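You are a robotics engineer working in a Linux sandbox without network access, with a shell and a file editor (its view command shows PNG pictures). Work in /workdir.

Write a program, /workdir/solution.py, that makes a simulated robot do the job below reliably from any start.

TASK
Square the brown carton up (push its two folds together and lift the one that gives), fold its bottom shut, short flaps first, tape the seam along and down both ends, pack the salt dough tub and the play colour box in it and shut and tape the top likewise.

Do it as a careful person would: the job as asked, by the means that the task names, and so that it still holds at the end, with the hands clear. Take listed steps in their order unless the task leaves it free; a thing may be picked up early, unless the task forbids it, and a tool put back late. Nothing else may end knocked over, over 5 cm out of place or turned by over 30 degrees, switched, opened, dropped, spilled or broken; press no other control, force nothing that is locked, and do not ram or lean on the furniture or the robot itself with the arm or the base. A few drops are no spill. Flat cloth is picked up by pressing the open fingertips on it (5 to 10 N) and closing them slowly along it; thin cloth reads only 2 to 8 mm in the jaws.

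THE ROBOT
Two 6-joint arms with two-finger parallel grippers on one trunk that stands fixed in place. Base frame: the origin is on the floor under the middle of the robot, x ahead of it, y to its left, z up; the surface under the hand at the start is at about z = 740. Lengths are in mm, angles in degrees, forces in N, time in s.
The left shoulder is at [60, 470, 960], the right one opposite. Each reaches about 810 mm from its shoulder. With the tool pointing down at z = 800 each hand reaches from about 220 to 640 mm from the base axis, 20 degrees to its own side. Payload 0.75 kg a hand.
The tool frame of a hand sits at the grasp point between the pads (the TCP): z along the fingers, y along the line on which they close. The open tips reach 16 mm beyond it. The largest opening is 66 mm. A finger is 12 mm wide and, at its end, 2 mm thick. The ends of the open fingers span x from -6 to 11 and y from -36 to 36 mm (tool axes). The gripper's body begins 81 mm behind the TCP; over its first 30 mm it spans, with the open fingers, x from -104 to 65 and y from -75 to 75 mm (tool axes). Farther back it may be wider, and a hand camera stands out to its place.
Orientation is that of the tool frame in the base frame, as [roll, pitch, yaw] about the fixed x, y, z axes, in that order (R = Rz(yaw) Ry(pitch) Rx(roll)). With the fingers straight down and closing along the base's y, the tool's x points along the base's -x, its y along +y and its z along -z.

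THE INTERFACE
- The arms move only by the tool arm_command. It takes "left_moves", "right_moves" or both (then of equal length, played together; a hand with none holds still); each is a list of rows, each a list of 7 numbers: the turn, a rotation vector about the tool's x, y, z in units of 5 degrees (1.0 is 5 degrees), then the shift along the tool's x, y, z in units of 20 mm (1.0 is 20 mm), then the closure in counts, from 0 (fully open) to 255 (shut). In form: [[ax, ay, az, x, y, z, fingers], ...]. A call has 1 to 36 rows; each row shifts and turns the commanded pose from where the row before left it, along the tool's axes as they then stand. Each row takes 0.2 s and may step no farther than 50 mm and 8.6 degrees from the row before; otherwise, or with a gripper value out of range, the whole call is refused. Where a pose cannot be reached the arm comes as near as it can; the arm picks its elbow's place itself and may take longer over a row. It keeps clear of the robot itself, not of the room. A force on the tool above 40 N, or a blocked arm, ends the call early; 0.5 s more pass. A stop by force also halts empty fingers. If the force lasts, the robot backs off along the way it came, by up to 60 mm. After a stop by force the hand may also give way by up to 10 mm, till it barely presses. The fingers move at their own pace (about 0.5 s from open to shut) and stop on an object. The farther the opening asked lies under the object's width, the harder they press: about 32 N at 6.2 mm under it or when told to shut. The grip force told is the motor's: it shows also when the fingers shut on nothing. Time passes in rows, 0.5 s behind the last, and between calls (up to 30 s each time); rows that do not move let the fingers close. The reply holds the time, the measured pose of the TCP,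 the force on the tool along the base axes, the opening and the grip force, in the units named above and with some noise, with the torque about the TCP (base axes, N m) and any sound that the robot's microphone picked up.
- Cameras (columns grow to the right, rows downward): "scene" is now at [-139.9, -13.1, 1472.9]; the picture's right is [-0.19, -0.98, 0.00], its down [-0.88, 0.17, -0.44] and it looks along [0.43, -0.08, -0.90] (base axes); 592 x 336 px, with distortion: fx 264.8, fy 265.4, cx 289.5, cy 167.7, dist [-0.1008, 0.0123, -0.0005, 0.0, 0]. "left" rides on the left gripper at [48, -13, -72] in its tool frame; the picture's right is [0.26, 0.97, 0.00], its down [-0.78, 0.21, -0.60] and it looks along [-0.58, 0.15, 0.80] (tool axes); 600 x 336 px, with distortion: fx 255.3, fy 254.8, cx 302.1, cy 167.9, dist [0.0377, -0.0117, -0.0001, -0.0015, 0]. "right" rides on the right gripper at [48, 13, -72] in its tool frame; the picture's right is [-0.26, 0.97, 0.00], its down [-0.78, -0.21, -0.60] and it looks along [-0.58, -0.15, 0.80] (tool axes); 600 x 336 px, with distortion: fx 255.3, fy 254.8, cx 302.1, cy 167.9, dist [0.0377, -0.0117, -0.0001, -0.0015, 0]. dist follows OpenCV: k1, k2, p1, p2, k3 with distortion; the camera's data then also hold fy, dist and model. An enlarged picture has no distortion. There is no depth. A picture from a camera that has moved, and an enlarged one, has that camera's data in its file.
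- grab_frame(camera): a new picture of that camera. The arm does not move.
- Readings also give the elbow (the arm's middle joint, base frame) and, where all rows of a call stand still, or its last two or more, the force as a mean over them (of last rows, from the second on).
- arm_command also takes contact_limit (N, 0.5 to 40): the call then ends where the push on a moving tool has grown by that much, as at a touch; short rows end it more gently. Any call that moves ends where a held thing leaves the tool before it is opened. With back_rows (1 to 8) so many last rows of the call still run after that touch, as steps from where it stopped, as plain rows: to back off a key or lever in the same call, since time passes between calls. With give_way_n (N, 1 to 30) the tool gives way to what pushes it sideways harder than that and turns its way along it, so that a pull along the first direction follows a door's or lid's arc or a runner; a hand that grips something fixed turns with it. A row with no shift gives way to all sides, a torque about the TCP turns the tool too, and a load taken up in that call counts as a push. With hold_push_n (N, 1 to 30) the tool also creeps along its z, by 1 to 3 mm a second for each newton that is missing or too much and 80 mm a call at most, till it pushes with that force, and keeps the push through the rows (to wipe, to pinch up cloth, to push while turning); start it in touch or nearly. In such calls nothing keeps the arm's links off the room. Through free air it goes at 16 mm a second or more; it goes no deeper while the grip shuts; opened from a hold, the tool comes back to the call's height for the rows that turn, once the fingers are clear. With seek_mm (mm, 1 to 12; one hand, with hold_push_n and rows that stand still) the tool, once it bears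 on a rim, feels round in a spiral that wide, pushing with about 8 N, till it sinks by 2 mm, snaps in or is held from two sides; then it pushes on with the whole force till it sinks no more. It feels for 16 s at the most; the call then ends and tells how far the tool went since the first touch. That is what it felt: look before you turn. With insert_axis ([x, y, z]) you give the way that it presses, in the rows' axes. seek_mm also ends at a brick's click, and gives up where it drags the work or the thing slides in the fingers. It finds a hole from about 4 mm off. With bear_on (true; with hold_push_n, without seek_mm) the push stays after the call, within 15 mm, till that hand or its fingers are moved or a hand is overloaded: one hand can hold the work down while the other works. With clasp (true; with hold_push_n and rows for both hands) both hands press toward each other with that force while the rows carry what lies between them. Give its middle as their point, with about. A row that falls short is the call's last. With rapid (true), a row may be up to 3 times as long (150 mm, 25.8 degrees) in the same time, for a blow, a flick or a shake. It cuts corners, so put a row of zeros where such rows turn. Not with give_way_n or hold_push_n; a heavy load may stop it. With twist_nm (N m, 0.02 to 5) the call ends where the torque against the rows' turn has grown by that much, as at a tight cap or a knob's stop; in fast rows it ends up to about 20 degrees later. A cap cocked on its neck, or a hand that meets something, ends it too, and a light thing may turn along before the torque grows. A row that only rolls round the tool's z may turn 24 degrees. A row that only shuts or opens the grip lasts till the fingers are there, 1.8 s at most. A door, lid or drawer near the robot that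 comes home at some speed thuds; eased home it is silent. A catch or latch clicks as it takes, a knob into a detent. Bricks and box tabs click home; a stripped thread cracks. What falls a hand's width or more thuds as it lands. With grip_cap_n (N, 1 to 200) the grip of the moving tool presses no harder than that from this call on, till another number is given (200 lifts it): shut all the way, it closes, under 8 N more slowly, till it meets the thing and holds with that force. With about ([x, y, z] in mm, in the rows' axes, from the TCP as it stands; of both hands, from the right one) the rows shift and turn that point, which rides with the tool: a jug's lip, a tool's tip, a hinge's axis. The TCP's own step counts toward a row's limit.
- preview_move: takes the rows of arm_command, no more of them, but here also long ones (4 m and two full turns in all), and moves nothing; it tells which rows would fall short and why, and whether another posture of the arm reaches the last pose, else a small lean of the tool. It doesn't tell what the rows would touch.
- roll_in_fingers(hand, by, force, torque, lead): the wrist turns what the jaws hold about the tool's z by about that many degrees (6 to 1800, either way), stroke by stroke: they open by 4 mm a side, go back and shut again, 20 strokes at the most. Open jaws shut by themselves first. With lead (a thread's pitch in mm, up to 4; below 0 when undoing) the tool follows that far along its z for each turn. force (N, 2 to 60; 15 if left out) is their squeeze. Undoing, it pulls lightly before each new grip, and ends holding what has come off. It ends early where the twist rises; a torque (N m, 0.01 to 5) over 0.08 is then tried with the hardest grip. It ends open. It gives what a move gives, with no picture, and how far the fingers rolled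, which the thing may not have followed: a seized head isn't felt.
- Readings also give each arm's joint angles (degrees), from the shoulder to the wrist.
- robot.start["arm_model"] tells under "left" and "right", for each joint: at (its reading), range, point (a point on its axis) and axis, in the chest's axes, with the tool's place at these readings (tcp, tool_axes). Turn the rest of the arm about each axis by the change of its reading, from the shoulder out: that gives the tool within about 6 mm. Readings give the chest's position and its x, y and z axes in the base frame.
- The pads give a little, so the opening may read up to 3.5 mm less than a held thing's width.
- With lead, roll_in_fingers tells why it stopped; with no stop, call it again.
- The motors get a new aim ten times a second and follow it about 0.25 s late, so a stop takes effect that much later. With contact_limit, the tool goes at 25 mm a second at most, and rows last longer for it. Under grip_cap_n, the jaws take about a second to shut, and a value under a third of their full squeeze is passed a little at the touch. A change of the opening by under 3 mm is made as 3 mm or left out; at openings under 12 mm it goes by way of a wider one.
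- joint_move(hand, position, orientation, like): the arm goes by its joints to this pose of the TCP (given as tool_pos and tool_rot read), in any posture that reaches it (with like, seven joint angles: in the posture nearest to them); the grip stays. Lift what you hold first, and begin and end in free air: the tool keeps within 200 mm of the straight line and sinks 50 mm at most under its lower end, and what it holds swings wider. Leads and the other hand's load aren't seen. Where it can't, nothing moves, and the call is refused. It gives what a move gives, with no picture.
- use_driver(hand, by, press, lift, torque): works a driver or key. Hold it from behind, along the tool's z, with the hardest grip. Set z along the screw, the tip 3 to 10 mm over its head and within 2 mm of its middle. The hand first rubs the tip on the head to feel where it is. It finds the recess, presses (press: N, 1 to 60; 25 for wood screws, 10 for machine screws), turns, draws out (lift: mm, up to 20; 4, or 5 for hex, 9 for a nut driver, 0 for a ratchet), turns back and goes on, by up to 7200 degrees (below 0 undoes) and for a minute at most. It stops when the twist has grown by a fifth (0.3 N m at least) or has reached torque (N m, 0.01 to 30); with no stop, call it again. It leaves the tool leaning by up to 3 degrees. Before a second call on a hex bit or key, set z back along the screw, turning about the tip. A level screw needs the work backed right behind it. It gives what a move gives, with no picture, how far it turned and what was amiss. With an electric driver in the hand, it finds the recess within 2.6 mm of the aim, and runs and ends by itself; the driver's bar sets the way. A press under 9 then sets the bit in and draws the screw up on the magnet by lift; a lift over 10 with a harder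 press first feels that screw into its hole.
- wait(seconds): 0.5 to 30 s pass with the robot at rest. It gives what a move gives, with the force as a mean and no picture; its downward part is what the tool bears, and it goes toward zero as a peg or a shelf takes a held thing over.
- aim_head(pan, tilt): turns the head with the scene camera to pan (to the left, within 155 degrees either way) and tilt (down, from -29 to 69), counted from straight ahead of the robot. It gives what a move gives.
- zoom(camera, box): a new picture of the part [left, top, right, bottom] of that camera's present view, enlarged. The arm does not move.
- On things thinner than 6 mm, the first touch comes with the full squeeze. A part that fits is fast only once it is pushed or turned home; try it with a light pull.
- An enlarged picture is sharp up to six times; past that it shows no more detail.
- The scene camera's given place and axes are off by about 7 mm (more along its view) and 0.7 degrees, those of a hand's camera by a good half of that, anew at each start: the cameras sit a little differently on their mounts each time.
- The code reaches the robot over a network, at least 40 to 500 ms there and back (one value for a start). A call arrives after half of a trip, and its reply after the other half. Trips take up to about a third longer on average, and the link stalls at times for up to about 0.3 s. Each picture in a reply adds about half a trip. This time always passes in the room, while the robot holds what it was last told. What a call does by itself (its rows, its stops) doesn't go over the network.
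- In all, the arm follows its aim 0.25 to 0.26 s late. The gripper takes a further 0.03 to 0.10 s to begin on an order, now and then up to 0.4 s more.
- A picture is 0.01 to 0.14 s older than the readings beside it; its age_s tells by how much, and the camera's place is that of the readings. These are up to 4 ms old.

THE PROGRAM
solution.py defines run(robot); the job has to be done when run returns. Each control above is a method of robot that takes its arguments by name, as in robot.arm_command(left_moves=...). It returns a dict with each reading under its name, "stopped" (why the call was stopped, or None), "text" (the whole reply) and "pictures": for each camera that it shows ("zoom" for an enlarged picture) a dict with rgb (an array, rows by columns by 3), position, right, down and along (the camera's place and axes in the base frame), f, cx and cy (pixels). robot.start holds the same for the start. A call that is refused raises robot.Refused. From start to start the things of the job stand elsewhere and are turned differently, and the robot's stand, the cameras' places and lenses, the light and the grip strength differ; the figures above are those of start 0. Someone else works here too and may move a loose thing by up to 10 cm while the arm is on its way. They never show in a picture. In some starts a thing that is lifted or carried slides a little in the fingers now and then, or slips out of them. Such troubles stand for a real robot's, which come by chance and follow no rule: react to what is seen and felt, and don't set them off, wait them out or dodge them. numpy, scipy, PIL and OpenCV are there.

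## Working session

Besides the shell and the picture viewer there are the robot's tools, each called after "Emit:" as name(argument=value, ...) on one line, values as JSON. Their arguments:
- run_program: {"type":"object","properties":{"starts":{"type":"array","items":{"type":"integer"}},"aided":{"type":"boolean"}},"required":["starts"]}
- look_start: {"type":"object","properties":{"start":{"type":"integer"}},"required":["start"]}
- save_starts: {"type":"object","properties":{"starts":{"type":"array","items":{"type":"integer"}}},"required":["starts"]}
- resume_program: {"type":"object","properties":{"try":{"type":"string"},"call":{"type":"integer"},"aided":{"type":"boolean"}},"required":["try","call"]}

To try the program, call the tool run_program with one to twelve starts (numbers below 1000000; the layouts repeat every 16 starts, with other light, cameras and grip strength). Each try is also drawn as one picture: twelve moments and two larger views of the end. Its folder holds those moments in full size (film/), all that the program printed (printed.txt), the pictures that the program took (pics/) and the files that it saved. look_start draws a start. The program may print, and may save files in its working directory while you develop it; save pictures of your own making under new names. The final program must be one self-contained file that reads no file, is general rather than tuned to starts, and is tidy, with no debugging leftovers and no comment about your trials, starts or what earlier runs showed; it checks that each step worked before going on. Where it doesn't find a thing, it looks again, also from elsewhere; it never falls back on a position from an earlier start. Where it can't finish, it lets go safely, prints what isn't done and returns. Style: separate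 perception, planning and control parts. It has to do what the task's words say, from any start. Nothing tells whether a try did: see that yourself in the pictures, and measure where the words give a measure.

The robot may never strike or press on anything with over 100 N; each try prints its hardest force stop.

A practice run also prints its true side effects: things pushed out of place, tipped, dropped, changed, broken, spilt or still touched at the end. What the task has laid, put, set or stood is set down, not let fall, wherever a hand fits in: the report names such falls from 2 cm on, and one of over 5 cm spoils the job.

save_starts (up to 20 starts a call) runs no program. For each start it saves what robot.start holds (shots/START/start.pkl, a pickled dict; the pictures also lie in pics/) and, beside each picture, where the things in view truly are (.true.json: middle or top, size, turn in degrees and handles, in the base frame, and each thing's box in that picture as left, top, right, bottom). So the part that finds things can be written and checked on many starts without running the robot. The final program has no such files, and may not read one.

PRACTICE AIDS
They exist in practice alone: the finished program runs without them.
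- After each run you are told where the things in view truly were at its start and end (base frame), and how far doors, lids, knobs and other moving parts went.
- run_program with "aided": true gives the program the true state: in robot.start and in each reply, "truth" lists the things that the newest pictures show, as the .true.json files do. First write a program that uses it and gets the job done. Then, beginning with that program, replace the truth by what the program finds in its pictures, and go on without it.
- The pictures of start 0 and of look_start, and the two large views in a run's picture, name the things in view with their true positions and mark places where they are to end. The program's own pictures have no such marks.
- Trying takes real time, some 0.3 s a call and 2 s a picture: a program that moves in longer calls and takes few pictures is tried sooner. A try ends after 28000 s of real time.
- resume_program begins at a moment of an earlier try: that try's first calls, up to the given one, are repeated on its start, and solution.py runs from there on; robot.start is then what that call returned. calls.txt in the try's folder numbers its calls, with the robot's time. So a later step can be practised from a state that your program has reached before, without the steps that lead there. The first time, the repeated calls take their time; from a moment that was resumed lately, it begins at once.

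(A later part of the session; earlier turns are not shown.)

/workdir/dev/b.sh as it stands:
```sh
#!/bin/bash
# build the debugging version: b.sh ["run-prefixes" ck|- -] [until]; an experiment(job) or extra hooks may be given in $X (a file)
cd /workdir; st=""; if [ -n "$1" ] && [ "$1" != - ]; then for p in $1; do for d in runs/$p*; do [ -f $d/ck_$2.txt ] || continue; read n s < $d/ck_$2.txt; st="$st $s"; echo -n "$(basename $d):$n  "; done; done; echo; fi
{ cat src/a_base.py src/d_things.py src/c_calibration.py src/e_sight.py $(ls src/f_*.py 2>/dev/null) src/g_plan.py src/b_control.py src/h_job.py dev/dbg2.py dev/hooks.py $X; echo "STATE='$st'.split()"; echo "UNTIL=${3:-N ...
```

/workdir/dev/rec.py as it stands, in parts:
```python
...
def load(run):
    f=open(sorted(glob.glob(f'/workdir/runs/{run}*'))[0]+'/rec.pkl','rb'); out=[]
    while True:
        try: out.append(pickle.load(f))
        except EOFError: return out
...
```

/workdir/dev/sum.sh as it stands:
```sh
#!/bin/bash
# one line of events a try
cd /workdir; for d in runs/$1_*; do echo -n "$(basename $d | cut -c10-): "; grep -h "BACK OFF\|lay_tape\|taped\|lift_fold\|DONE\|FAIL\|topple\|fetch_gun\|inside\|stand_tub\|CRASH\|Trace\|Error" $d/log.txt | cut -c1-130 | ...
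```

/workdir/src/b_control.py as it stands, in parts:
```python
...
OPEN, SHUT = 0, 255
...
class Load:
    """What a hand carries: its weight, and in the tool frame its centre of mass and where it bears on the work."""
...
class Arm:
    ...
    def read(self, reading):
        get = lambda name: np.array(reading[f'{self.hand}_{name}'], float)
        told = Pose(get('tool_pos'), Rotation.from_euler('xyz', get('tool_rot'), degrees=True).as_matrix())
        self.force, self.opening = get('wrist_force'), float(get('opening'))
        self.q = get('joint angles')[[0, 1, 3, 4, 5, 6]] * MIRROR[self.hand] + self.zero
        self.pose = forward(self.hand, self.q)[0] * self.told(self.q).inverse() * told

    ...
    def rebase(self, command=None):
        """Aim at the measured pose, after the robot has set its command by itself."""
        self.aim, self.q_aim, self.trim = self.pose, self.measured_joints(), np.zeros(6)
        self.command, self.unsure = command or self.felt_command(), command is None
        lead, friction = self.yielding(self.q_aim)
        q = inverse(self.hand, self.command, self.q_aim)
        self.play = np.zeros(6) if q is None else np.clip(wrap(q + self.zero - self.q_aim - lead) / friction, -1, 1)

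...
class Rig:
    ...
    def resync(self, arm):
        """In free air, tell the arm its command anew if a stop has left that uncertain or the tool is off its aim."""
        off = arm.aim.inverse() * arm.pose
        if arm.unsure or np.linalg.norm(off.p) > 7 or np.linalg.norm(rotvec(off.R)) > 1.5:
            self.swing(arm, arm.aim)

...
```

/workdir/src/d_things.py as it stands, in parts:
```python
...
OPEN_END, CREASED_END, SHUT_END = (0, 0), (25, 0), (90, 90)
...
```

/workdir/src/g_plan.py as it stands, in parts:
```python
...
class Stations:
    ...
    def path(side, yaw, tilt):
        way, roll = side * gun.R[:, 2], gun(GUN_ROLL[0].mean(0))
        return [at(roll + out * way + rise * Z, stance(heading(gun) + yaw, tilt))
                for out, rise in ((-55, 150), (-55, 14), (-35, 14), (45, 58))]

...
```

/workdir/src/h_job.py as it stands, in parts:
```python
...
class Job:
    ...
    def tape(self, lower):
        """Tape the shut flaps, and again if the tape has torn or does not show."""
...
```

View /workdir/runs/161_start1007/film.png

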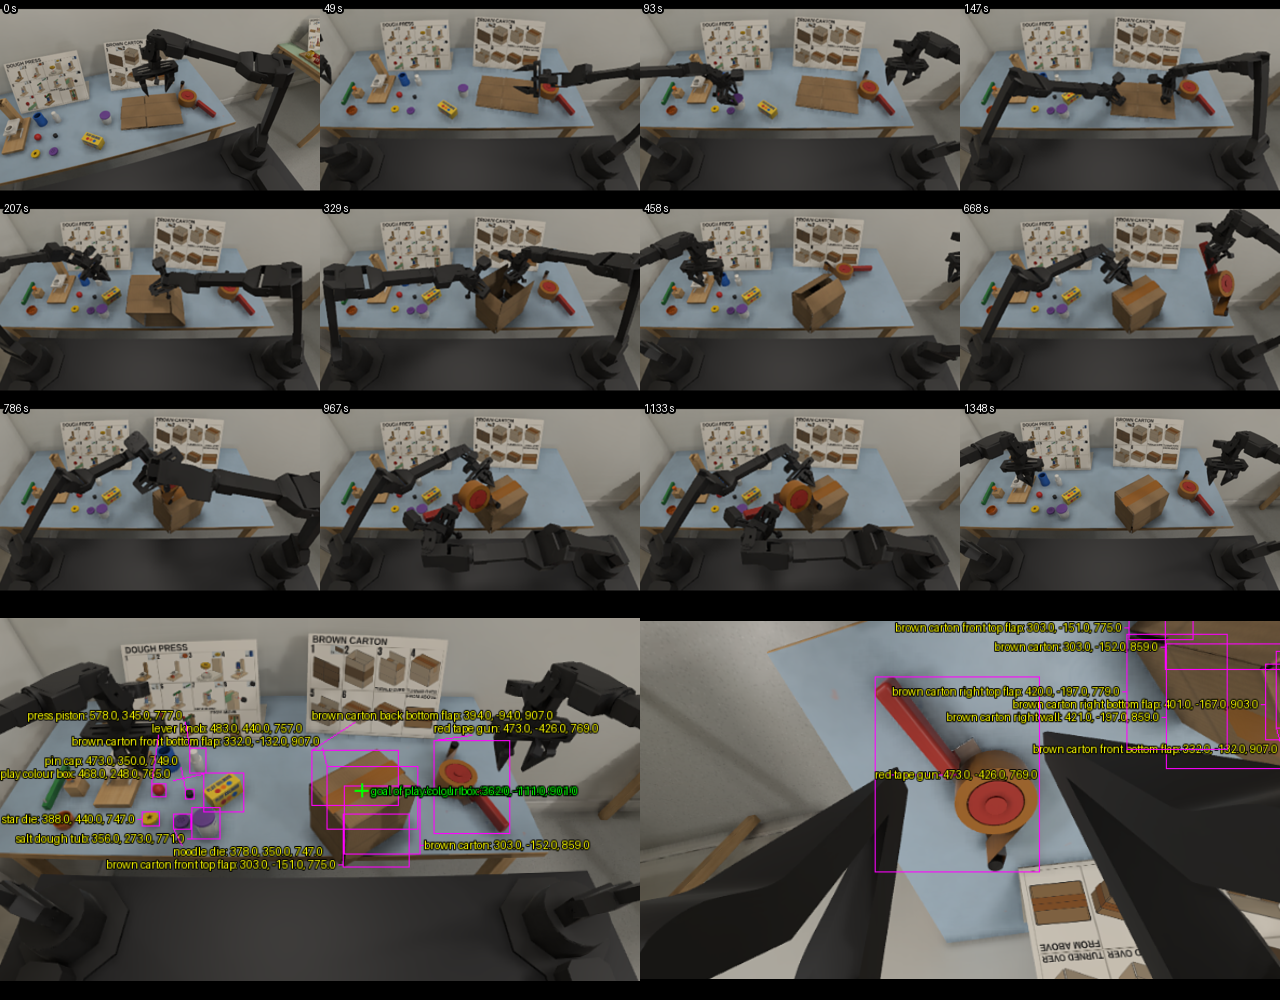

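```bash
cd /workdir && sed -n '385,442p' runs/161_start1007/calls.txt | awk '{printf "%s:%s ", $1,$2}'; echo; X="dev/x_full.py" dev/b.sh - -; cat dev/pass.py | head -20; grep -n "WALL *=\|def taping_gun" -A8 src/g_plan.py | head -60
```

```text
385:653.8 386:654.9 387:656.0 388:656.8 389:658.1 390:660.0 391:668.0 392:669.9 393:670.1 394:676.1 395:679.2 396:680.3 397:683.4 398:684.9 399:686.6 400:688.7 401:695.0 402:696.3 403:697.2 404:701.1 405:701.3 406:705.6 407:706.5 408:709.1 409:710.6 410:711.9 411:712.8 412:713.0 413:713.6 414:714.3 415:720.7 416:720.9 417:722.3 418:723.8 419:724.9 420:725.8 421:729.5 422:730.9 423:733.8 424:740.7 425:740.9 426:744.8 427:746.9 428:748.1 429:749.0 430:750.9 431:752.0 432:752.9 433:753.9 434:754.7 435:755.6 436:757.4 437:759.9 438:761.4 439:762.9 440:764.8 441:766.5 442:767.8 
"""pass.py run first last: taping rows; aim/est in the believed carton's frame, true roller in the true carton's frame"""
import sys; sys.path.insert(0,'/workdir/dev')
from rec import *
from scipy.optimize import least_squares
def unit(v): return v/np.linalg.norm(v)
def true_gun(g,Rt):
    c=np.array(g['centre']); h=np.array(g['handles'][0]); best=None
    for s in (1,-1):
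        y=Rt[:,1]*s; x=unit(c-h); x=unit(x-y*(x@y)); R0=np.column_stack([x,y,np.cross(x,y)])
        turn=lambda w:Rotation.from_rotvec(np.radians(w)).as_matrix()
        def res(w):
            R=turn(w)@R0
            return np.r_[R@np.array([-93,-18,0])-(h-c),np.degrees(np.arccos(np.clip(R[2,2],-1,1)))-g['tilt'],(R[:,1]-y)*3]
        r=least_squares(res,np.zeros(3)+.01)
        if best is None or r.cost<best[0]: best=(r.cost,turn(r.x)@R0)
    return c,best[1]
run,a,b=sys.argv[1],int(sys.argv[2]),int(sys.argv[3]); T={}; last=None
for r in load(run):
    if 'brown carton' in r['truth']: T={k:v for k,v in T.items() if 'carton' not in k or 'flap' in k}
    T.update(r['truth'])
315:GUN_HANG, GUN_TURNING, WALL = 43, vec(400, -420, 950), HALF_SIZE[0] + ROLLER_RADIUS
316-
317-
318-def gun_grip(place, zero):
319-    """The right hand's pose on the lying gun's handle, as square to it as the wrist's range allows."""
320-    poses = [at(place(GUN_HANDLE + GUN_MIDDLE * Z), place.R @ about_z(180 + off) @ DOWN)
321-             for off in sorted(range(-16, 17), key=abs)]
322-    for pose in poses:
323-        joints = [inverse('right', pose + lift) for lift in (0 * Z, HOVER)]
--
404:def taping_gun(carton, along, height, lean):
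405-    """The gun's pose with its roller over the seam, its handle leaning ahead by lean."""
406-    return at(carton(along, 0, height), carton.R @ about_y(lean) @ np.column_stack([-Z, -X, Y]), ROLLER)
407-
408-
409-def end_viewpoint(carton, hand):
410-    """The pose from which this hand's camera sees the carton's end on its side."""
411-    return at(carton(SIDE[hand] * (WALL + 50), 0, LID + 5), stance(heading(carton) + 90 * (1 + SIDE[hand]), 8))
412-
```

Emit:
run_program(starts=[1007], aided=true)

```text
start 1007: the program ran to its end; ended at 1067 s after 631 calls; force stops 0; side effects: none; picture: runs/162_start1007/film.png
truly, at the start (base frame, mm): salt dough tub middle [492.0, 74.0, 771.0], turned 126.0 degrees; brown carton inside top [471.0, -101.0, 813.0], turned -101.0 degrees; play colour box middle [373.0, 150.0, 765.0], turned -126.0 degrees; pivot pin middle [493.0, 695.0, 780.0], turned 90.0 degrees; pin block middle [493.0, 695.0, 762.0], turned -90.0 degrees; press lever middle [506.0, 775.0, 756.0], turned -86.0 degrees; catch dish middle [378.0, 690.0, 751.0], turned 90.0 degrees; press stand middle [536.0, 565.0, 837.0], turned -90.0 degrees; brown carton back bottom flap middle [404.0, -230.0, 751.0], turned to 0.0 degrees (shut 90.0, open 0.0); brown carton front bottom flap middle [430.0, -93.0, 742.0], turned to 0.0 degrees (shut 90.0, open 0.0); brown carton left bottom flap middle [439.0, -64.0, 748.0], turned to 0.0 degrees (shut 90.0, open 0.0); brown carton back wall middle [486.0, -246.0, 751.0], turned to 178.0 degrees (shut 90.0, open 0.0); brown carton left wall middle [518.0, -79.0, 748.0], turned to 2.0 degrees (shut 90.0, open 0.0); lever knob middle [483.0, 440.0, 757.0], turned 90.0 degrees; star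 die middle [388.0, 440.0, 747.0], turned 90.0 degrees; press barrel middle [588.0, 435.0, 775.0], turned 90.0 degrees
truly, at the end (base frame, mm): brown carton middle [414.0, -66.0, 790.0], turned -47.0 degrees; noodle die middle [378.0, 350.0, 747.0], turned 90.0 degrees; star die middle [388.0, 440.0, 747.0], turned 90.0 degrees; red tape gun middle [480.0, -424.0, 769.0], turned 19.0 degrees; pin cap middle [473.0, 350.0, 749.0], turned 90.0 degrees; brown carton right top flap middle [407.0, -166.0, 834.0], turned to 90.1 degrees (shut 90.0, open 0.0); brown carton back top flap middle [338.0, -143.0, 838.0], turned to 90.2 degrees (shut 90.0, open 0.0); lever knob middle [483.0, 440.0, 757.0], turned 90.0 degrees; brown carton right wall middle [432.0, -192.0, 790.0], turned to 87.9 degrees (shut 90.0, open 0.0); brown carton back wall middle [312.0, -168.0, 790.0], turned to 92.1 degrees (shut 90.0, open 0.0); press piston middle [578.0, 345.0, 777.0], turned 90.0 degrees; brown carton front top flap middle [388.0, -90.0, 838.0], turned to 90.3 degrees (shut 90.0, open 0.0); press barrel middle [588.0, 435.0, 775.0], turned 90.0 degrees; brown carton left top flap middle [319.0, -68.0, 834.0], turned to 90.0 degrees (shut 90.0, open 0.0); press stand middle [536.0, 565.0, 837.0], turned -90.0 degrees; brown carton left wall middle [294.0, -42.0, 790.0], turned to 87.9 degrees (shut 90.0, open 0.0)
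truly, parts that move: brown carton back bottom flap turns from 90 (shut) to 0 (open) degrees: 0 at the start, -11.3 to 90.4 on the way, 90 at the end; brown carton front bottom flap turns from 90 (shut) to 0 (open) degrees: 0 at the start, -1.9 to 90.4 on the way, 90 at the end; brown carton left bottom flap turns from 90 (shut) to 0 (open) degrees: 0 at the start, -0.9 to 101.2 on the way, 89.7 at the end; brown carton back wall turns from 90 (shut) to 0 (open) degrees: 178 at the start, 45 to 178 on the way, 92.1 at the end; brown carton left wall turns from 90 (shut) to 0 (open) degrees: 2 at the start, 2 to 135 on the way, 87.9 at the end; brown carton back top flap turns from 90 (shut) to 0 (open) degrees: 0 at the start, -1.6 to 90.3 on the way, 90.2 at the end; brown carton left top flap turns from 90 (shut) to 0 (open) degrees: 0 at the start, -1 to 90 on the way, 90 at the end; brown carton front top flap turns from 90 (shut) to 0 (open) degrees: 0 at the start, -0.9 to 90.4 on the way, 90.3 at the end
```

```bash
cd /workdir; cat dev/b.sh; cat dev/dbg2.py | cut -c1-220; dev/sum.sh 162; sed -n '355,372p' runs/161_start1007/calls.txt | tr '\n' ';'; sed -n '20,40p' dev/pass.py
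```

```text
#!/bin/bash
# build the debugging version: b.sh ["run-prefixes" ck|- -] [until]; an experiment(job) or extra hooks may be given in $X (a file)
cd /workdir; st=""; if [ -n "$1" ] && [ "$1" != - ]; then for p in $1; do for d in runs/$p*; do [ -f $d/ck_$2.txt ] || continue; read n s < $d/ck_$2.txt; st="$st $s"; echo -n "$(basename $d):$n  "; done; done; echo; fi
{ cat src/a_base.py src/d_things.py src/c_calibration.py src/e_sight.py $(ls src/f_*.py 2>/dev/null) src/g_plan.py src/b_control.py src/h_job.py dev/dbg2.py dev/hooks.py $X; echo "STATE='$st'.split()"; echo "UNTIL=${3:-None}"; } > solution.py; python3 -m pyflakes solution.py 2>/dev/null | grep -v "unable to detect\|redefinition\|imported but"; python3 -m py_compile solution.py


# ---- debugging layer (development only)
import pickle as _pk, base64 as _b64, zlib as _zl, time as _time, traceback as _tb, sys as _sys
np.set_printoptions(precision=1,suppress=True,linewidth=200)
LOG=open('log.txt','w'); REC=open('rec.pkl','wb'); TRUTH={}; D=dict(calls=0,clock=0,n=0,job=None)
def log(*a): print(*a,file=LOG,flush=True)
_call=Rig.call
def _logged(self,name,**kw):
    D['calls']+=1
    r=_call(self,name,**kw); D['clock']=r.get('clock',D['clock'])
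    for t in r.get('truth') or []: TRUTH[t['name']]=t
    _pk.dump(dict(n=D['calls'],name=name,where=_where(),stack=_stack(),t=D['clock'],stopped=r.get('stopped'),heard=r['text'].partition('heard:')[2].partition('\n')[0][:30],
        arms={h:dict(p=a.pose.p,R=a.pose.R,ap=a.aim.p,aR=a.aim.R,F=a.force,push=a.push,op=a.opening,q=a.q,qa=a.q_aim,qm=a.measured_joints(),qc=inverse(h,a.command,a.q_aim),zero=a.zero,T=np.array(self.readings[h+'_wrist_t
        truth={t['name']:{k:t[k] for k in('centre','yaw','tilt','now','handles') if k in t} for t in r.get('truth') or [] if any(w in t['name'] for w in('brown carton','gun','tub','colour box'))},
        carton=D['job'] and D['job'].carton and (D['job'].carton.p,D['job'].carton.R),hold=D['job'] and D['job'].hold and (D['job'].hold.p,D['job'].hold.R)),REC); REC.flush()
    tch=r.get('stopped') and "row's line" in r['stopped'] and any(_sys._getframe(k).f_code.co_name=='touch' for k in range(2,7))
    notes=[l[:130] for l in r['text'].split('\n') if l and not l.startswith(('left_','right_','clock','chest','head','right joints','left joints','stops so far')) and name not in('zoom','grab_frame') and not tch]
    if notes: log('   !',D['calls'],_where(),*notes)
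    return r
Rig.call=_logged
def _where():
    f=_sys._getframe(1)
    while f and not(isinstance(f.f_locals.get('self'),Job) and not f.f_code.co_name.startswith(('_','<'))): f=f.f_back
    return f and f'{f.f_code.co_name}:{f.f_lineno}'
def _stack():
    f=_sys._getframe(1); s=[]
    while f:
        if isinstance(f.f_locals.get('self'),Job) and not f.f_code.co_name.startswith(('_','<','g')) or f.f_code.co_name.startswith('grip_gun'): s.append(f'{f.f_code.co_name}:{f.f_lineno}')
        f=f.f_back
    return s
def show(arm,tag='',F=None,t=TIP):
    F=F or Pose()
    log(f"{D['calls']} {tag} {arm.hand[0]}",F.inverse()(arm.point(t)),'err',F.R.T@(arm.point(t)-arm.aim(t)),'F',F.R.T@arm.force,'op',arm.opening)
def carton(tag=''):
    c=TRUTH.get('brown carton')
    log('   T',tag,c and (c['centre'],c['yaw'],c['tilt']),' '.join(''.join(w[0] for w in n.split()[2:])+'=%.0f'%t['now'] for n,t in sorted(TRUTH.items()) if 'now' in t and 'carton' in n and abs(t['now'])>.6 and 'back wal
def draw(v,solids,img=None,col=(0,255,0)):
    img=v.rgb[:,:,::-1].copy() if img is None else img
    for s in solids: cv2.polylines(img,[cv2.convexHull((np.clip(v.project(s),-3e3,3e3)*16).round().astype(np.int32))],True,col,1,cv2.LINE_AA,4)
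    return img
def keep(name,img):
    cv2.imwrite(f"{D['calls']:04d}_{name}.png",img)
def peek(name,P,r=170):
    """a debugging picture round a point"""
    v=D['job'].eyes.zoom([block(np.array(P)-r*.7,np.array(P)+r*.7)],0); keep(name,v.rgb[:,:,::-1]); carton(name); return v
def wrap_fn(name,after):
    f=globals()[name]
    def g(*a,**k):
        r=f(*a,**k); after(r,*a,**k); return r
    globals()[name]=g
def _located(r,thing,view,table,near=None):
    if r[0] is None: return log('   locate',thing.name,'none')
    if near is None and view.pose.p[2]>1400: return
    t=TRUTH.get('red tape gun' if thing is GUN else thing.name); e=''
    if t: e=vec(*(r[0].p[:2]-t['centre'][:2]),wrap(heading(r[0])-t['yaw']-90*(thing is FLAT_CARTON),thing.symmetry or 1e-3))
    log(f"   {D['calls']} see {thing.name.split()[-1]} {'S' if view.pose.p[2]>1400 else 'H'}",vec(*r[0].p[:2],heading(r[0])),'' if r[1] else 'NO','err',e)
    keep(thing.name.split()[-1],draw(view,placed(r[0],thing.marks)))
wrap_fn('locate',_located)
def _pack(o,memo):
    if isinstance(o,Thing): return ('@thing',[k for k,v in globals().items() if v is o][0])
    if type(o).__name__ in globals() and type(o) is globals()[type(o).__name__] and hasattr(o,'__dict__') and type(o).__module__==Job.__module__:
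        if id(o) in memo: return ('@ref',id(o))
        memo.add(id(o)); return ('@obj',type(o).__name__,id(o),{k:_pack(v,memo) for k,v in o.__dict__.items() if k not in('robot','reply','readings')})
    if isinstance(o,dict): return ('@dict',[(_pack(k,memo),_pack(v,memo)) for k,v in o.items()])
    if isinstance(o,(list,tuple)): return ('@seq',isinstance(o,list),[_pack(v,memo) for v in o])
    return ('@raw',o)
def _unpack(p,memo):
    if p[0]=='@thing': return globals()[p[1]]
    if p[0]=='@ref': return memo[p[1]]
    if p[0]=='@obj':
        o=memo[p[2]]=object.__new__(globals()[p[1]])
        for k,v in p[3].items(): setattr(o,k,_unpack(v,memo))
        return o
    if p[0]=='@dict': return {_unpack(k,memo):_unpack(v,memo) for k,v in p[1]}
    if p[0]=='@seq': r=[_unpack(v,memo) for v in p[2]]; return r if p[1] else tuple(r)
    return p[1]
def checkpoint(name,index):
    D['job'].rig.call('wait',seconds=.5); D['job'].stamp=D['clock']
    open(f'ck_{name}.txt','w').write(f"{D['calls']} "+_b64.b64encode(_zl.compress(_pk.dumps((_pack(D['job'],set()),index,D['calls'],TRUTH)))).decode())
    log(f"== ck {name} call {D['calls']} t={D['clock']:.0f}")
def run(robot):
    index=0
    if STATE:
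        S=[_pk.loads(_zl.decompress(_b64.b64decode(s))) for s in STATE]
        p,index,D['calls'],T=min(S,key=lambda s:abs(s[0][3].get('stamp',(0,0))[1]-robot.start.get('clock',0))); TRUTH.update(T)
        job=_unpack(p,{}); job.rig.robot=robot; job.rig.reply=job.rig.readings=robot.start
    else: job=Job(robot)
    D['job']=job
    for t in robot.start.get('truth') or []: TRUTH[t['name']]=t
    try:
        if 'experiment' in globals(): experiment(job)
        else:
            for i,(name,step) in list(enumerate(job.steps()))[index:UNTIL]:
                step(); checkpoint(str(i+1),i+1)
        log('DONE',D['clock'])
    except Exception as e:
        log('CRASH',repr(e)[:300],[(f.name,f.lineno) for f in _tb.extract_tb(e.__traceback__) if f.filename.endswith('solution.py')][1:])
        try: keep('crash',job.eyes.view('scene').rgb[:,:,::-1]); carton('crash')
        except Exception: pass
1007: 85 BACK OFF ('attempt:1755', ('stopped in row 6 (left hand): the held thing left the tool; the commanded pose is now the m;149 LF 2 6.1 -> up;320 LT True;seam 0.37;near 0.404;far 0.441;seam 0.02;in True;in True;610 LT True;seam 0.35;near 0.303;far 0.365;DONE 1066.5;

355 604.5 s arm_command;356 606.0 s arm_command;357 607.9 s arm_command;358 609.6 s arm_command;359 611.0 s arm_command;360 616.1 s arm_command;361 617.0 s arm_command;362 618.3 s arm_command;363 619.3 s arm_command;364 621.2 s arm_command;365 624.1 s arm_command;366 627.4 s arm_command;367 630.2 s arm_command;368 632.8 s arm_command;369 634.0 s arm_command;370 635.1 s arm_command;371 636.2 s arm_command;372 637.3 s arm_command;    T.update(r['truth'])
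    if not a<=r['n']<=b or not r['hold'] or r['name']!='arm_command': continue
    p0,R0=r['carton']; m=r['arms']['right']; l=r['arms']['left']; hp,hR=r['hold']; K=lambda p,R:R0.T@(p+R@hR.T@(np.array([141.5,-50.5,0])-hp)-p0)
    lean=lambda R:np.degrees(np.arcsin(-(R@hR.T)[:,0]@R0[:,0]))
    key=I(K(m['ap'],m['aR'])[::2])+I(m['push'])
    if key==last and not r['heard']: continue
    last=key
    s=f"{r['n']} aim{I(K(m['ap'],m['aR'])[::2])}/{lean(m['aR']):.0f} p{I((R0.T@m['push'])[::2])} est{I(K(m['p'],m['R']))} Fz{m['F'][2]:.0f} M{-R0[:,1]@m['T']:.1f} o{m['op']:.1f}"
    g=r['truth'].get('red tape gun')
    if g:
        c,R=true_gun(g,m['R']); bp,bR=box(T); z=R.T@m['R'][:,2]
        s+=f" true{I(bR.T@(c+R@np.array([141.5,-50.5,0])-bp))}/{np.degrees(np.arcsin(-R[:,0]@bR[:,0])):.0f} side{np.degrees(np.arcsin(-R[:,0]@bR[:,1])):.0f} skew{np.degrees(np.arcsin(R[:,2]@bR[:,0])):.0f} roll{np.degrees(np.arcsin(R[2,2])):.0f} b{np.degrees(np.arctan2(z[0],-z[2])):.0f}"
    print(s,r['heard'][:5],'STOP' if r['stopped'] else '')
```

```bash
cd /workdir && awk '$4!="arm_command" && $1>235 && $1<440 {printf "%s:%s:%s ", $1,$2,substr($4,1,5)}' runs/161_start1007/calls.txt; echo; ls runs/162_start1007/ck_*; for k in 6 7; do cut -d' ' -f1 runs/162_start1007/ck_$k.txt; done
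```

```text
236:376.2:zoom 237:377.0:zoom 239:383.7:grab_ 252:407.8:zoom 259:423.0:joint 260:423.9:joint 261:425.6:joint 262:425.7:zoom 263:426.4:zoom 264:428.6:joint 277:456.0:joint 278:457.6:joint 279:457.8:zoom 280:458.4:zoom 281:460.7:joint 294:488.2:joint 295:489.9:joint 296:490.0:zoom 297:490.7:zoom 298:493.0:joint 314:537.0:joint 315:537.2:zoom 316:537.8:zoom 317:540.0:joint 318:540.2:zoom 319:540.5:zoom 327:553.1:zoom 328:553.6:zoom 329:554.4:zoom 331:561.6:grab_ 341:583.4:zoom 393:670.1:zoom 405:701.3:zoom 412:713.0:zoom 413:713.6:zoom 414:714.3:zoom 416:720.9:grab_ 425:740.9:zoom 
runs/162_start1007/ck_1.txt
runs/162_start1007/ck_10.txt
runs/162_start1007/ck_11.txt
runs/162_start1007/ck_12.txt
runs/162_start1007/ck_13.txt
runs/162_start1007/ck_14.txt
runs/162_start1007/ck_2.txt
runs/162_start1007/ck_3.txt
runs/162_start1007/ck_4.txt
runs/162_start1007/ck_5.txt
runs/162_start1007/ck_6.txt
runs/162_start1007/ck_7.txt
runs/162_start1007/ck_8.txt
runs/162_start1007/ck_9.txt
185
259
```

```bash
cd /workdir && cat > dev/x_retape.py <<'EOF'
def experiment(job):
    rig=job.rig; D['calls']=1000
    for arm in job.arms:
        arm.push=np.zeros(3); arm.load=Load(); arm.read(rig.robot.start); arm.closure=OPEN; arm.rebase(); rig.resync(arm)
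    _p=job.persist
    job.persist=lambda a,n,t,*arms:_p(a,2 if 'does not hold' in t else n,t,*arms)
    job.tape(OPEN_END)
EOF
X="dev/x_full.py dev/x_retape.py" dev/b.sh "162_start1007" 7
```

```text
162_start1007:259  
```

Emit:
resume_program(try="161_start1007", call=317, aided=true)

```text
start 1007: the program ran to its end; ended at 830 s after 168 calls; force stops 0; side effects: parcel back bottom is still touched; parcel gun is still touched; picture: runs/163_start1007/film.png
truly, at the start (base frame, mm): salt dough tub middle [492.0, 74.0, 771.0], turned 126.0 degrees; brown carton inside top [471.0, -101.0, 813.0], turned -101.0 degrees; play colour box middle [373.0, 150.0, 765.0], turned -126.0 degrees; pivot pin middle [493.0, 695.0, 780.0], turned 90.0 degrees; pin block middle [493.0, 695.0, 762.0], turned -90.0 degrees; press lever middle [506.0, 775.0, 756.0], turned -86.0 degrees; catch dish middle [378.0, 690.0, 751.0], turned 90.0 degrees; press stand middle [536.0, 565.0, 837.0], turned -90.0 degrees; brown carton back bottom flap middle [404.0, -230.0, 751.0], turned to 0.0 degrees (shut 90.0, open 0.0); brown carton front bottom flap middle [430.0, -93.0, 742.0], turned to 0.0 degrees (shut 90.0, open 0.0); brown carton left bottom flap middle [439.0, -64.0, 748.0], turned to 0.0 degrees (shut 90.0, open 0.0); brown carton back wall middle [486.0, -246.0, 751.0], turned to 178.0 degrees (shut 90.0, open 0.0); brown carton left wall middle [518.0, -79.0, 748.0], turned to 2.0 degrees (shut 90.0, open 0.0); lever knob middle [483.0, 440.0, 757.0], turned 90.0 degrees; star die middle [388.0, 440.0, 747.0], turned 90.0 degrees; press barrel middle [588.0, 435.0, 775.0], turned 90.0 degrees
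truly, at the end (base frame, mm): brown carton middle [301.0, -145.0, 859.0], turned -55.0 degrees; salt dough tub middle [356.0, 273.0, 771.0], turned 87.0 degrees; brown carton inside top [359.0, -103.0, 901.0], turned -55.0 degrees; play colour box middle [468.0, 248.0, 765.0], turned -45.0 degrees; brown carton back bottom flap middle [391.0, -85.0, 907.0], turned to 90.3 degrees (shut 90.0, open 0.0); brown carton left bottom flap middle [321.0, -51.0, 903.0], turned to 90.0 degrees (shut 90.0, open 0.0); red tape gun middle [224.0, 21.0, 1016.0], turned -67.0 degrees; brown carton front bottom flap middle [330.0, -124.0, 907.0], turned to 90.3 degrees (shut 90.0, open 0.0); brown carton right bottom flap middle [399.0, -158.0, 903.0], turned to 90.4 degrees (shut 90.0, open 0.0); brown carton left wall middle [301.0, -22.0, 859.0], turned to 88.4 degrees (shut 90.0, open 0.0); brown carton right wall middle [419.0, -188.0, 859.0], turned to 88.4 degrees (shut 90.0, open 0.0); brown carton left top flap middle [301.0, -22.0, 779.0], turned to 0.0 degrees (shut 90.0, open 0.0); brown carton front top flap middle [302.0, -144.0, 775.0], turned to 1.9 degrees (shut 90.0, open 0.0); noodle die middle [378.0, 350.0, 747.0], turned 90.0 degrees; carton leaflet middle [815.0, -194.0, 873.0], turned -94.0 degrees
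truly, parts that move: brown carton back bottom flap turns from 90 (shut) to 0 (open) degrees: 0 at the start, -10.6 to 90.4 on the way, 90.3 at the end; brown carton front bottom flap turns from 90 (shut) to 0 (open) degrees: 0 at the start, -1 to 90.4 on the way, 90.3 at the end; brown carton left bottom flap turns from 90 (shut) to 0 (open) degrees: 0 at the start, -1.2 to 102.2 on the way, 90 at the end; brown carton back wall turns from 90 (shut) to 0 (open) degrees: 178 at the start, 45 to 178 on the way, 91.6 at the end; brown carton left wall turns from 90 (shut) to 0 (open) degrees: 2 at the start, 2 to 135 on the way, 88.4 at the end; brown carton back top flap turns from 90 (shut) to 0 (open) degrees: 0 at the start, -2.1 to 3.2 on the way, -0.7 at the end; brown carton left top flap turns from 90 (shut) to 0 (open) degrees: 0 at the start, 0 to 0 on the way, 0 at the end; brown carton front top flap turns from 90 (shut) to 0 (open) degrees: 0 at the start, -1.4 to 3.2 on the way, 1.9 at the end
```

```bash
cd /workdir && dev/sum.sh 163; grep -n "CRASH\|BACK" runs/163_start1007/log.txt | cut -c1-200; python3 dev/pass.py 163_start1007 1020 1080 | cut -c1-150; python3 dev/rec.py 163_start1007 1008 1080 wlc | head -30 | cut -c1-120
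```

```text
1007: 1076 BACK OFF ('tape_near_end:2282', ('the roller does not get on the near wall',));CRASH Failed('the tape does not hold') [('experiment', 2697), ('tape', 2332), ('<lambda>', 2696), ('persist', 1571)];

25:   1076 BACK OFF ('tape_near_end:2282', ('the roller does not get on the near wall',))
53:CRASH Failed('the tape does not hold') [('experiment', 2697), ('tape', 2332), ('<lambda>', 2696), ('persist', 1571)]
1028 aim-190,29/-0 p0,0 est-190,0,30 Fz-8 M-0.0 o21.7 true-185,8,32/-0 side-2 skew-1 roll2 b47  
1029 aim-130,-6/-18 p0,0 est-131,1,-7 Fz0 M-0.1 o21.7 true-127,12,-4/-18 side-3 skew-3 roll2 b47  
1030 aim-115,-6/-18 p4,0 est-117,2,-9 Fz-4 M-0.6 o21.7 true-117,2,-9/-17 side-1 skew5 roll3 b48  
1031 aim-117,-3/-18 p7,0 est-113,3,-7 Fz-11 M-0.8 o21.8 true-116,12,-7/-17 side-3 skew-0 roll3 b47  
1032 aim-113,29/-18 p7,0 est-109,3,24 Fz-12 M-0.9 o22.3 true-118,0,20/-15 side-1 skew6 roll3 b49  rip 
1033 aim-111,40/-18 p6,0 est-108,3,36 Fz-12 M-0.8 o22.3 true-115,10,32/-15 side-3 skew-4 roll2 b47  rip 
1034 aim-111,44/-18 p6,0 est-108,2,40 Fz-10 M-0.8 o22.3 true-115,3,36/-15 side-2 skew1 roll2 b48  
1035 aim-111,48/-18 p6,0 est-108,2,44 Fz-12 M-0.8 o22.3 true-115,2,40/-15 side-2 skew1 roll2 b48  
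1036 aim-111,52/-18 p6,0 est-108,3,47 Fz-10 M-0.8 o22.3 true-116,15,43/-14 side-4 skew-7 roll2 b46  
1037 aim-111,56/-18 p6,0 est-107,3,52 Fz-10 M-0.8 o22.3 true-116,4,48/-15 side-2 skew1 roll2 b48  
1038 aim-111,60/-18 p6,0 est-102,1,60 Fz-8 M-0.6 o22.3 true-108,-5,56/-15 side-0 skew6 roll2 b50  rip 
1039 aim-113,70/-12 p3,0 est-100,2,67 Fz-10 M0.0 o21.7 true-98,3,68/-12 side-1 skew-1 roll1 b49  
1040 aim-87,72/-4 p1,0 est-82,1,71 Fz-7 M0.0 o21.7 true-79,2,72/-4 side-1 skew0 roll1 b49  
1041 aim-87,58/2 p0,-4 est-84,-1,61 Fz4 M0.3 o21.7 true-78,-2,62/1 side-0 skew2 roll0 b49  rip 
1042 aim-87,61/8 p1,-12 est-84,-2,61 Fz3 M0.2 o21.7 true-77,-3,61/7 side-0 skew2 roll0 b49  
1043 aim-55,61/8 p2,-12 est-54,-2,61 Fz2 M-0.1 o21.7 true-46,-3,61/7 side-0 skew2 roll0 b49  rip 
1044 aim-30,61/8 p2,-12 est-30,-1,61 Fz2 M-0.0 o21.7 true-22,-2,61/7 side-0 skew2 roll0 b49  rip 
1050 aim5,61/8 p2,-12 est5,-2,61 Fz3 M-0.0 o21.7 true12,-3,62/7 side-0 skew2 roll0 b49  rip 
1051 aim45,61/14 p2,-13 est46,-3,62 Fz4 M-0.2 o21.7 true50,-1,62/14 side-0 skew1 roll0 b48  rip 
1052 aim76,62/26 p1,-13 est74,-2,61 Fz1 M-0.4 o21.7 true75,-1,61/27 side-0 skew0 roll-0 b49  rip, 
1053 aim74,61/44 p1,-9 est78,-1,60 Fz-2 M-0.4 o21.7 true80,0,61/44 side-0 skew1 roll-1 b49  
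1054 aim74,61/58 p1,-8 est79,1,60 Fz2 M-0.5 o21.7 true80,2,60/57 side-0 skew1 roll-2 b48  
1055 aim84,61/58 p1,-9 est82,5,56 Fz7 M-0.9 o22.0 true78,2,62/59 side1 skew1 roll-3 b50  
1056 aim93,61/58 p1,-9 est83,7,55 Fz4 M-0.8 o22.0 true79,3,62/59 side1 skew1 roll-4 b50  
1057 aim102,61/58 p1,-8 est84,11,54 Fz2 M-0.8 o22.1 true79,4,62/60 side2 skew0 roll-4 b51  
1058 aim111,61/58 p1,-7 est88,15,51 Fz-0 M-0.6 o22.4 true80,6,62/61 side2 skew0 roll-5 b52  
1059 aim120,42/60 p0,0 est86,18,49 Fz7 M-1.0 o22.6 true79,4,61/65 side4 skew-2 roll-5 b53  
1063 aim114,44/60 p-3,0 est78,17,41 Fz9 M-1.9 o24.1 true67,11,59/67 side1 skew-2 roll2 b50  rip 
1064 aim124,61/60 p0,0 est81,23,42 Fz6 M-1.6 o23.8 true70,16,60/67 side1 skew-1 roll1 b51  rip 
1065 aim120,36/60 p0,0 est83,18,27 Fz10 M-2.6 o27.8 true61,33,64/74 side-3 skew-1 roll15 b45  
1069 aim114,38/60 p-3,0 est83,17,27 Fz2 M-0.9 o27.6 true60,39,65/73 side-4 skew-1 roll17 b44  
1070 aim124,61/60 p0,0 est89,25,39 Fz0 M-0.6 o24.8 true73,42,61/68 side-3 skew0 roll9 b45  
1071 aim120,30/60 p0,0 est90,18,25 Fz8 M-2.2 o27.4 true68,45,63/74 side-4 skew0 roll15 b42  
1075 aim114,32/60 p-3,0 est77,15,23 Fz1 M-0.9 o27.8 true54,49,65/73 side-8 skew3 roll18 b40  
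1076 aim124,61/60 p0,0 est84,27,30 Fz-0 M-0.6 o26.3 true64,60,63/70 side-8 skew3 roll15 b41  
1078 aim-211,40/-0 p0,0 est-209,262,43 Fz0 M0.2 o21.7 true-203,281,57/-1 side-46 skew0 roll46 b44  snap 
1079 aim-255,-45/-0 p0,0 est-254,271,-46 Fz1 M0.0 o21.7 true-249,289,-33/-1 side-46 skew0 roll46 b44  
1008 hold_flaps:2052 B360,-99,859,126 L319,-45,925 e1,3,-3 F1,-1,9
1066 tape_near_end:2274 B357,-102,859,125 L394,-73,909 e-5,-4,-4 F2,-2,20
```

```bash
cd /workdir && sed -n 1,30p runs/163_start1007/log.txt | cut -c1-170 | grep -v "see "; python3 - <<'EOF'
import sys; sys.path.insert(0,'/workdir/dev')
from rec import *
np.set_printoptions(precision=1,suppress=True,linewidth=200)
for r in load('163_start1007'):
    if 1052<=r['n']<=1060:
        m=r['arms']['right']; print(r['n'],m['p'],'q',m['q'],'qa',m['qa'],'qc',m['qc'],m['F'])
import glob
for d in sorted(glob.glob('runs/159_*')+glob.glob('runs/150_*')):
    out=[];last=0
    for r in load(d[5:]):
        if r['stack'] and r['stack'][0].startswith('roll') and len(r['stack'])>1 and r['stack'][1].startswith('catch') and r['n']>last+30:
            last=r['n']; p,R=r['carton']; out.append((*p[:2].round().astype(int).tolist(),round(np.degrees(np.arctan2(R[1,0],R[0,0])))))
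    print(d[5:],open(d+'/log.txt').read().split('stations')[1].split('\n')[0].split(']')[1],out)
EOF
sed -n 1,56p src/g_plan.py; grep -n "class Stations" -A32 src/g_plan.py; sed -n '/^class Clasp/,$p' src/g_plan.py
```

```text
   1003 fit carton [ 357.1 -101.1  126.4    4.1] ('true', array([360. , -98.8, 859. , 126. ]))
   1011 fit carton [ 355.  -100.1  127.     4.5] ('true', array([360. , -98.8, 859. , 126. ]))
   held tip[-43. -18.  -5.] beta 49 play -0 twist -0
   G true tip[-40. -18.  -2.] beta 47 play 1 twist -3 op 21.7 q [  9.  -0. 109.   0.  72. -27.]
   ! 1032 roll:2198 heard: rip
   ! 1033 roll:2198 heard: rip
   ! 1038 roll:2198 heard: rip
   ! 1041 roll:2198 heard: rip
   ! 1043 roll:2198 heard: rip
   ! 1044 roll:2198 heard: rip
   ! 1050 roll:2198 heard: rip
   ! 1051 roll:2198 heard: rip
   ! 1052 roll:2198 heard: rip, rip
   REACH right roll:2198 7
   REACH right tape_near_end:2274 39
   REACH right roll:2198 37
   ! 1063 roll:2198 heard: rip
   ! 1064 roll:2198 heard: rip
   REACH right tape_near_end:2274 38
   REACH right roll:2198 35
   REACH right tape_near_end:2274 36
   REACH right roll:2198 34
   1076 BACK OFF ('tape_near_end:2282', ('the roller does not get on the near wall',))
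   T back [ 359 -101  859  125]  t90
   REACH right show_gun:2159 52
   ! 1078 show_gun:2159 heard: snap
   held tip[-51. -18.  -6.] beta 43 play -0 twist -0
   G true tip[-46. -19.  -9.] beta 44 play 1 twist 1 op 21.7 q [  8.  -0. 109.   0.  71. -27.]
1052 [ 277.4    6.3 1110.6] q [ 81.2  21.2  63.7 -46.   81.8  38.7] qa [ 81.1  21.   63.4 -45.1  81.6  37.5] qc [ 82.   21.   62.9 -45.4  80.9  40.9] [ -0.9 -11.7   1.2]
1053 [ 242.7   51.7 1084.6] q [ 88.4  38.7  44.4 -57.6  95.3  30.8] qa [ 88.1  39.   43.9 -57.3  95.5  29.1] qc [ 88.9  38.5  43.  -57.8  94.8  33. ] [  0.4 -16.6  -2.2]
1054 [ 219.    80.1 1053.6] q [ 92.1  57.3  20.8 -68.4 104.7  17.5] qa [ 91.6  57.1  21.6 -68.2 104.6  16.1] qc [ 92.5  56.4  20.7 -68.8 103.9  20.3] [ 1.5 -8.7  2.2]
1055 [ 214.2   80.2 1049.3] q [ 92.7  57.5  21.6 -68.7 104.9  19. ] qa [ 92.2  57.4  21.6 -68.2 105.   16.5] qc [ 93.   56.7  20.7 -68.7 104.3  21.8] [-0.5  6.9  6.6]
1056 [ 212.6   79.8 1048.8] q [ 92.9  57.5  21.6 -68.8 105.3  19.3] qa [ 92.6  57.6  21.6 -68.2 105.4  16.9] qc [ 93.4  56.9  20.7 -68.7 104.6  22.1] [ 1.3 -1.2  3.8]
1057 [ 209.1   79.2 1047.5] q [ 93.2  57.8  21.4 -68.8 105.7  19.3] qa [ 93.1  57.7  21.6 -68.2 105.7  17.3] qc [ 93.9  57.   20.7 -68.7 105.   22.1] [  3.  -10.9   2.1]
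1058 [ 203.8   80.3 1044.6] q [ 93.7  58.8  19.8 -68.8 106.5  18.7] qa [ 93.5  57.9  21.6 -68.2 106.   17.6] qc [ 94.3  57.1  20.6 -68.8 105.3  22.1] [  2.2 -14.5  -0.3]
1059 [ 197.    82.5 1033.6] q [ 94.5  59.1  22.6 -69.9 106.1  18.4] qa [ 94.3  60.7  21.6 -68.9 106.2  18.9] qc [ 94.8  59.4  20.4 -70.1 105.6  20.5] [0.5 1.2 7.1]
1060 [ 197.6   84.8 1022.8] q [ 94.5  61.6  20.1 -70.5 106.5  17.2] qa [ 94.3  60.7  21.6 -68.9 106.2  18.9] qc [ 94.   61.2  19.3 -68.8 105.8  20.9] [  1.5 -12.2   7.4]
150_start245  [ 350. -115. [(344, -115, 137), (343, -117, 136), (344, -119, 134)]
150_start246  [ 372. -115. [(359, -113, 141), (358, -114, 134)]
150_start248  [ 380. -115. [(357, -116, 144), (368, -113, 136)]
150_start249  [ 350. -115. [(333, -112, 133), (338, -108, 133)]
150_start250  [ 350. -115. [(340, -120, 138), (342, -117, 133)]
150_start253  [ 350. -115. [(337, -113, 137), (336, -116, 137), (339, -116, 135)]
150_start254  [ 350. -115. [(338, -112, 136), (342, -113, 134)]
150_start257  [ 328. -115. [(313, -115, 137), (317, -110, 133)]
150_start258  [ 376. -115. [(378, -114, 137), (368, -119, 132)]
150_start261  [ 350. -115. [(344, -114, 135), (343, -118, 136)]
150_start262  [ 372. -115. [(367, -112, 140), (366, -116, 135)]
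150_start264  [ 380. -115. [(369, -111, 142), (367, -112, 135)]
159_start400  [ 350. -115. [(343, -111, 138), (344, -111, 133)]
159_start401  [ 328. -115. [(312, -113, 136), (317, -115, 134)]
159_start402  [ 376. -115. [(371, -121, 141), (369, -117, 134)]
159_start403  [ 350. -115. [(334, -110, 139), (336, -111, 135), (328, -104, 133), (329, -106, 132)]
159_start404  [ 350. -115. [(338, -116, 133), (340, -112, 134)]
159_start405  [ 350. -115. [(341, -115, 135), (341, -118, 134)]
159_start406  [ 372. -115. []
159_start407  [ 372. -115. [(357, -120, 143), (365, -116, 136)]
159_start408  [ 380. -115. [(364, -116, 137), (370, -116, 135)]
159_start409  [ 350. -115. [(337, -112, 137), (337, -115, 134)]
159_start410  [ 350. -115. [(334, -115, 133), (343, -112, 136)]
159_start411  [ 350. -115. [(336, -110, 137), (337, -111, 135), (353, -106, 134)]


# ======================================================================== planning

PLATFORM_EDGE, PLATFORM_TOP = 176.0, 833.0
LEAFLET_SLOPE, CLUTTER_TOP = 0.51, TABLE + 78
HOVER, OVER_RIM = 85 * Z, (LID + RIM + 15) * Z
REST = {'left': at((330, 340, 990), DOWN), 'right': at((330, -400, 990), DOWN)}
# Joint angles of the right arm: out of the head's sight, and showing the table to the hand's camera from many sides.
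ASIDE = vec(-25, -25, 110, 0, 90, -25)
VIEWPOINTS = np.array([[58, 36, 53, -15, 72, 104], [82, 14, 98, -47, 54, 130], [82, 27, 110, -108, 77, -96],
                       [80, 2, 123, -72, 74, -7], [53, 31, 50, -18, 98, 13], [21, -12, 127, 55, 46, -30],
                       [25, 7, 133, 115, 46, -23], [33, 7, 125, 98, 25, -59]], float)


def posture(hand, q):
    """The tool's pose at joint angles given for the right arm, mirrored for the left."""
    return forward(hand, q * MIRROR[hand])[0]


def stance(yaw, tilt):
    """Fingers down, closing across the direction yaw, their tips ahead of the wrist along it by tilt."""
    return about_z(yaw) @ about_y(-tilt) @ DOWN


def first_good(options, ease, enough):
    """The first of the options whose ease is enough, else the easiest; and its ease."""
    scored = []
    for option in options:
        scored.append((option, ease(option)))
        if scored[-1][1] >= enough:
            break
    return max(scored, key=lambda entry: entry[1])


def bend_ease(hand, pose):
    """How safely the wrist is bent at a pose; where it is all but straight, it has to whirl round."""
    q = inverse(hand, pose)
    return -99.0 if q is None else 3 * (q[4] * cosd(q[3] / 2) - 9)


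def hand_corners(opening):
    """The corners of the gripper's rail, of its two cameras and of the fingers' bulges, in the tool frame."""
    half = opening / 2 + 23
    return np.vstack([block((-28, -76, -100), (25, 76, -69)), block((-110, -25, -132), (-62, 25, -97)),
                      block((38, -25, -90), (62, 25, -68)), block((-18, -half, -29), (18, half, -20))])


def footprint(solids):
    """Points all round the footprint of some solids, and within it."""
    hull = cv2.convexHull(np.vstack(solids)[:, :2].astype(np.float32))[:, 0].astype(float)
    rim = np.vstack([np.linspace(a, b, int(np.linalg.norm(b - a) / 12) + 1, endpoint=False)
                     for a, b in zip(hull, np.roll(hull, 1, axis=0))])
    return np.vstack([rim, 0.4 * rim[::2] + 0.6 * rim.mean(0)])


152:class Stations:
153-    """Where the carton is squared up, where it is folded and taped, and where it is packed."""
154-
155-    def __init__(self, room, gun):
156-        beside_gun = np.vstack(placed(gun, GUN.body))[:, 1].max() + 310
157-        y = np.clip(beside_gun, -80, 15)
158-        self.squaring = upright(min(400, room.map.back(y - 240, y + 100) - 135), y)
159-        self.taping = upright(min(max(350, room.edge + 88), room.map.back(-250, 0) - 172), -115, 135)
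160-        self.packing = upright(min(self.taping.p[0] - 5, room.map.back(-70, 130) - 168), 30, 90)
161-
162-    def spare(self, points):
163-        """How far points on the table lie from where the carton and the hands will work."""
164-        x, y = np.moveaxis(points[..., :2] - self.squaring.p[:2], -1, 0)
165-        squaring = [y - 185, np.maximum(y - 255, abs(x) - 30), np.maximum(y - 215, np.maximum(-x, x - 110))]
166-        return np.minimum.reduce([*squaring, points[..., 1] - self.packing.p[1] - 120])
167-
168-
169-def parking_margin(room, stations, thing, place):
170-    outline = footprint(placed(place, thing.body))
171-    return min(room.gap(outline).min() - 8, stations.spare(outline).min(), outline[:, 0].min() - room.edge - 4)
172-
173-
174-def spots(room, stations, thing, place, midway=False):
175-    """Places to set a thing down, the best first: out of the way, or midway within both hands' reach."""
176-    grid = np.stack(np.meshgrid(np.arange(240, 560, 10.0), np.arange(-60, 370, 10.0)), -1).reshape(-1, 2)
177-    ranked = []
178-    for yaw in ([0] if thing is TUB else [0, 45, 90, 135]):
179-        outline = grid[:, None] + footprint(placed(upright(0, 0, yaw), thing.body))
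180-        margin = np.minimum(room.gap(outline).min(1) - 8, outline[..., 0].min(1) - room.edge - 4)
181-        if midway:
182-            merit = np.minimum(margin, 15) - 0.15 * np.hypot(grid[:, 0] - 300, 2 * grid[:, 1])
183-        else:
184-            merit = (np.minimum(np.minimum(margin, stations.spare(outline).min(1)), 20)
class Clasp:
    """How both hands hold the carton by its end walls: the point midway, their tilt, roll, opening and force."""

    def __init__(self, middle, tilt=26.0, roll=0.0, opening=66.0, force=8.0):
        self.middle, self.tilt, self.roll, self.opening, self.force = middle, tilt, roll, opening, force

    def pose(self, hand, out=0.0):
        """The hand with its fingertips on its end wall, or that far out from it."""
        side = SIDE[hand]
        R = about_y(side * self.tilt) @ about_z(90 + side * (90 + self.roll)) @ DOWN
        tips = block((-3.5, -self.opening / 2 - 2, 0), (8.5, self.opening / 2 + 2, 0)) @ R.T
        innermost = (side * (tips - 2.5 * R[:, 0]))[:, 0].min()
        return self.middle * at(side * (HALF_SIZE[0] + out - innermost) * X, R, TIP + 2.5 * X)


def between(corners, step, spin):
    """Poses through some corners, no farther apart than a step and a spin."""
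    poses = corners[:1]
    for one, other in zip(corners, corners[1:]):
        count = np.ceil(max(np.linalg.norm(other.p - one.p) / step, np.linalg.norm(rotvec(one.R.T @ other.R)) / spin))
        poses += [one.toward(other, share) for share in np.arange(1, count + 1) / max(count, 1)]
    return poses


def shifting_route(carton, station):
    """Clasps that take the carton, standing on its head, to a station: moving only along its length, and turning."""
    corners = [carton + (4 - BARE) * Z]
    goal = Pose((*station.p[:2], corners[0].p[2]), station.R)
    aside = goal.inverse()(corners[0].p)[1]
    if abs(aside) > 12 and abs(wrap(heading(carton) - heading(goal))) < 20:
        corners.append(Pose(corners[0].p, about_z(100 if heading(goal) > 112 else 120)))
    crossing = sind(heading(corners[-1]) - heading(goal))
    if abs(crossing) > 0.25:
        corners.append(corners[-1] - corners[-1].R @ X * aside / crossing)
    corners += [Pose(corners[-1].p, goal.R), goal]
    return [Clasp(place) for place in between(corners, 25, 9)]


def flipping_route(carton, height):
    """Clasps that lift the carton off its head, turn it over about its long axis at a height, and set it down."""
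    clasp = lambda z, tilt, roll: Clasp(Pose((*carton.p[:2], TABLE + z), carton.R), tilt, roll, opening=14, force=12)
    return ([clasp(RIM - BARE + rise, SHALLOW, 90) for rise in (0, 14)] + [clasp(height - 10, 86, 90)]
            + [clasp(height, 90, roll) for roll in np.linspace(90, 270, 7)]
            + [clasp(height - 15, 85, 270)] + [clasp(LID + BARE + rise, SHALLOW, 270) for rise in (18, 6, -3)])


def flipping_ease(room, carton, height):
    """How far the hands stay from everything, and from their joints' limits, while they turn the carton over."""
    poses = [(hand, clasp.pose(hand, out))
             for clasp in flipping_route(carton, height) for hand in HANDS for out in (0, 25)]
    return min(min(room.ease(hand, [pose], 14), room.clearance(placed(pose, [WRIST])[0])) for hand, pose in poses)


def flipping_place(room, packing):
    """Where, and how high, the carton is best turned over: low, and near the packing station."""
    def merit(option):
        place, height = option
        return min(flipping_ease(room, place, height), 14) + 0.03 * place.p[1] - 0.05 * height
    return max(((packing - shift * Y, height) for shift in range(0, 161, 16) for height in (140, 170, 200)), key=merit)
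```

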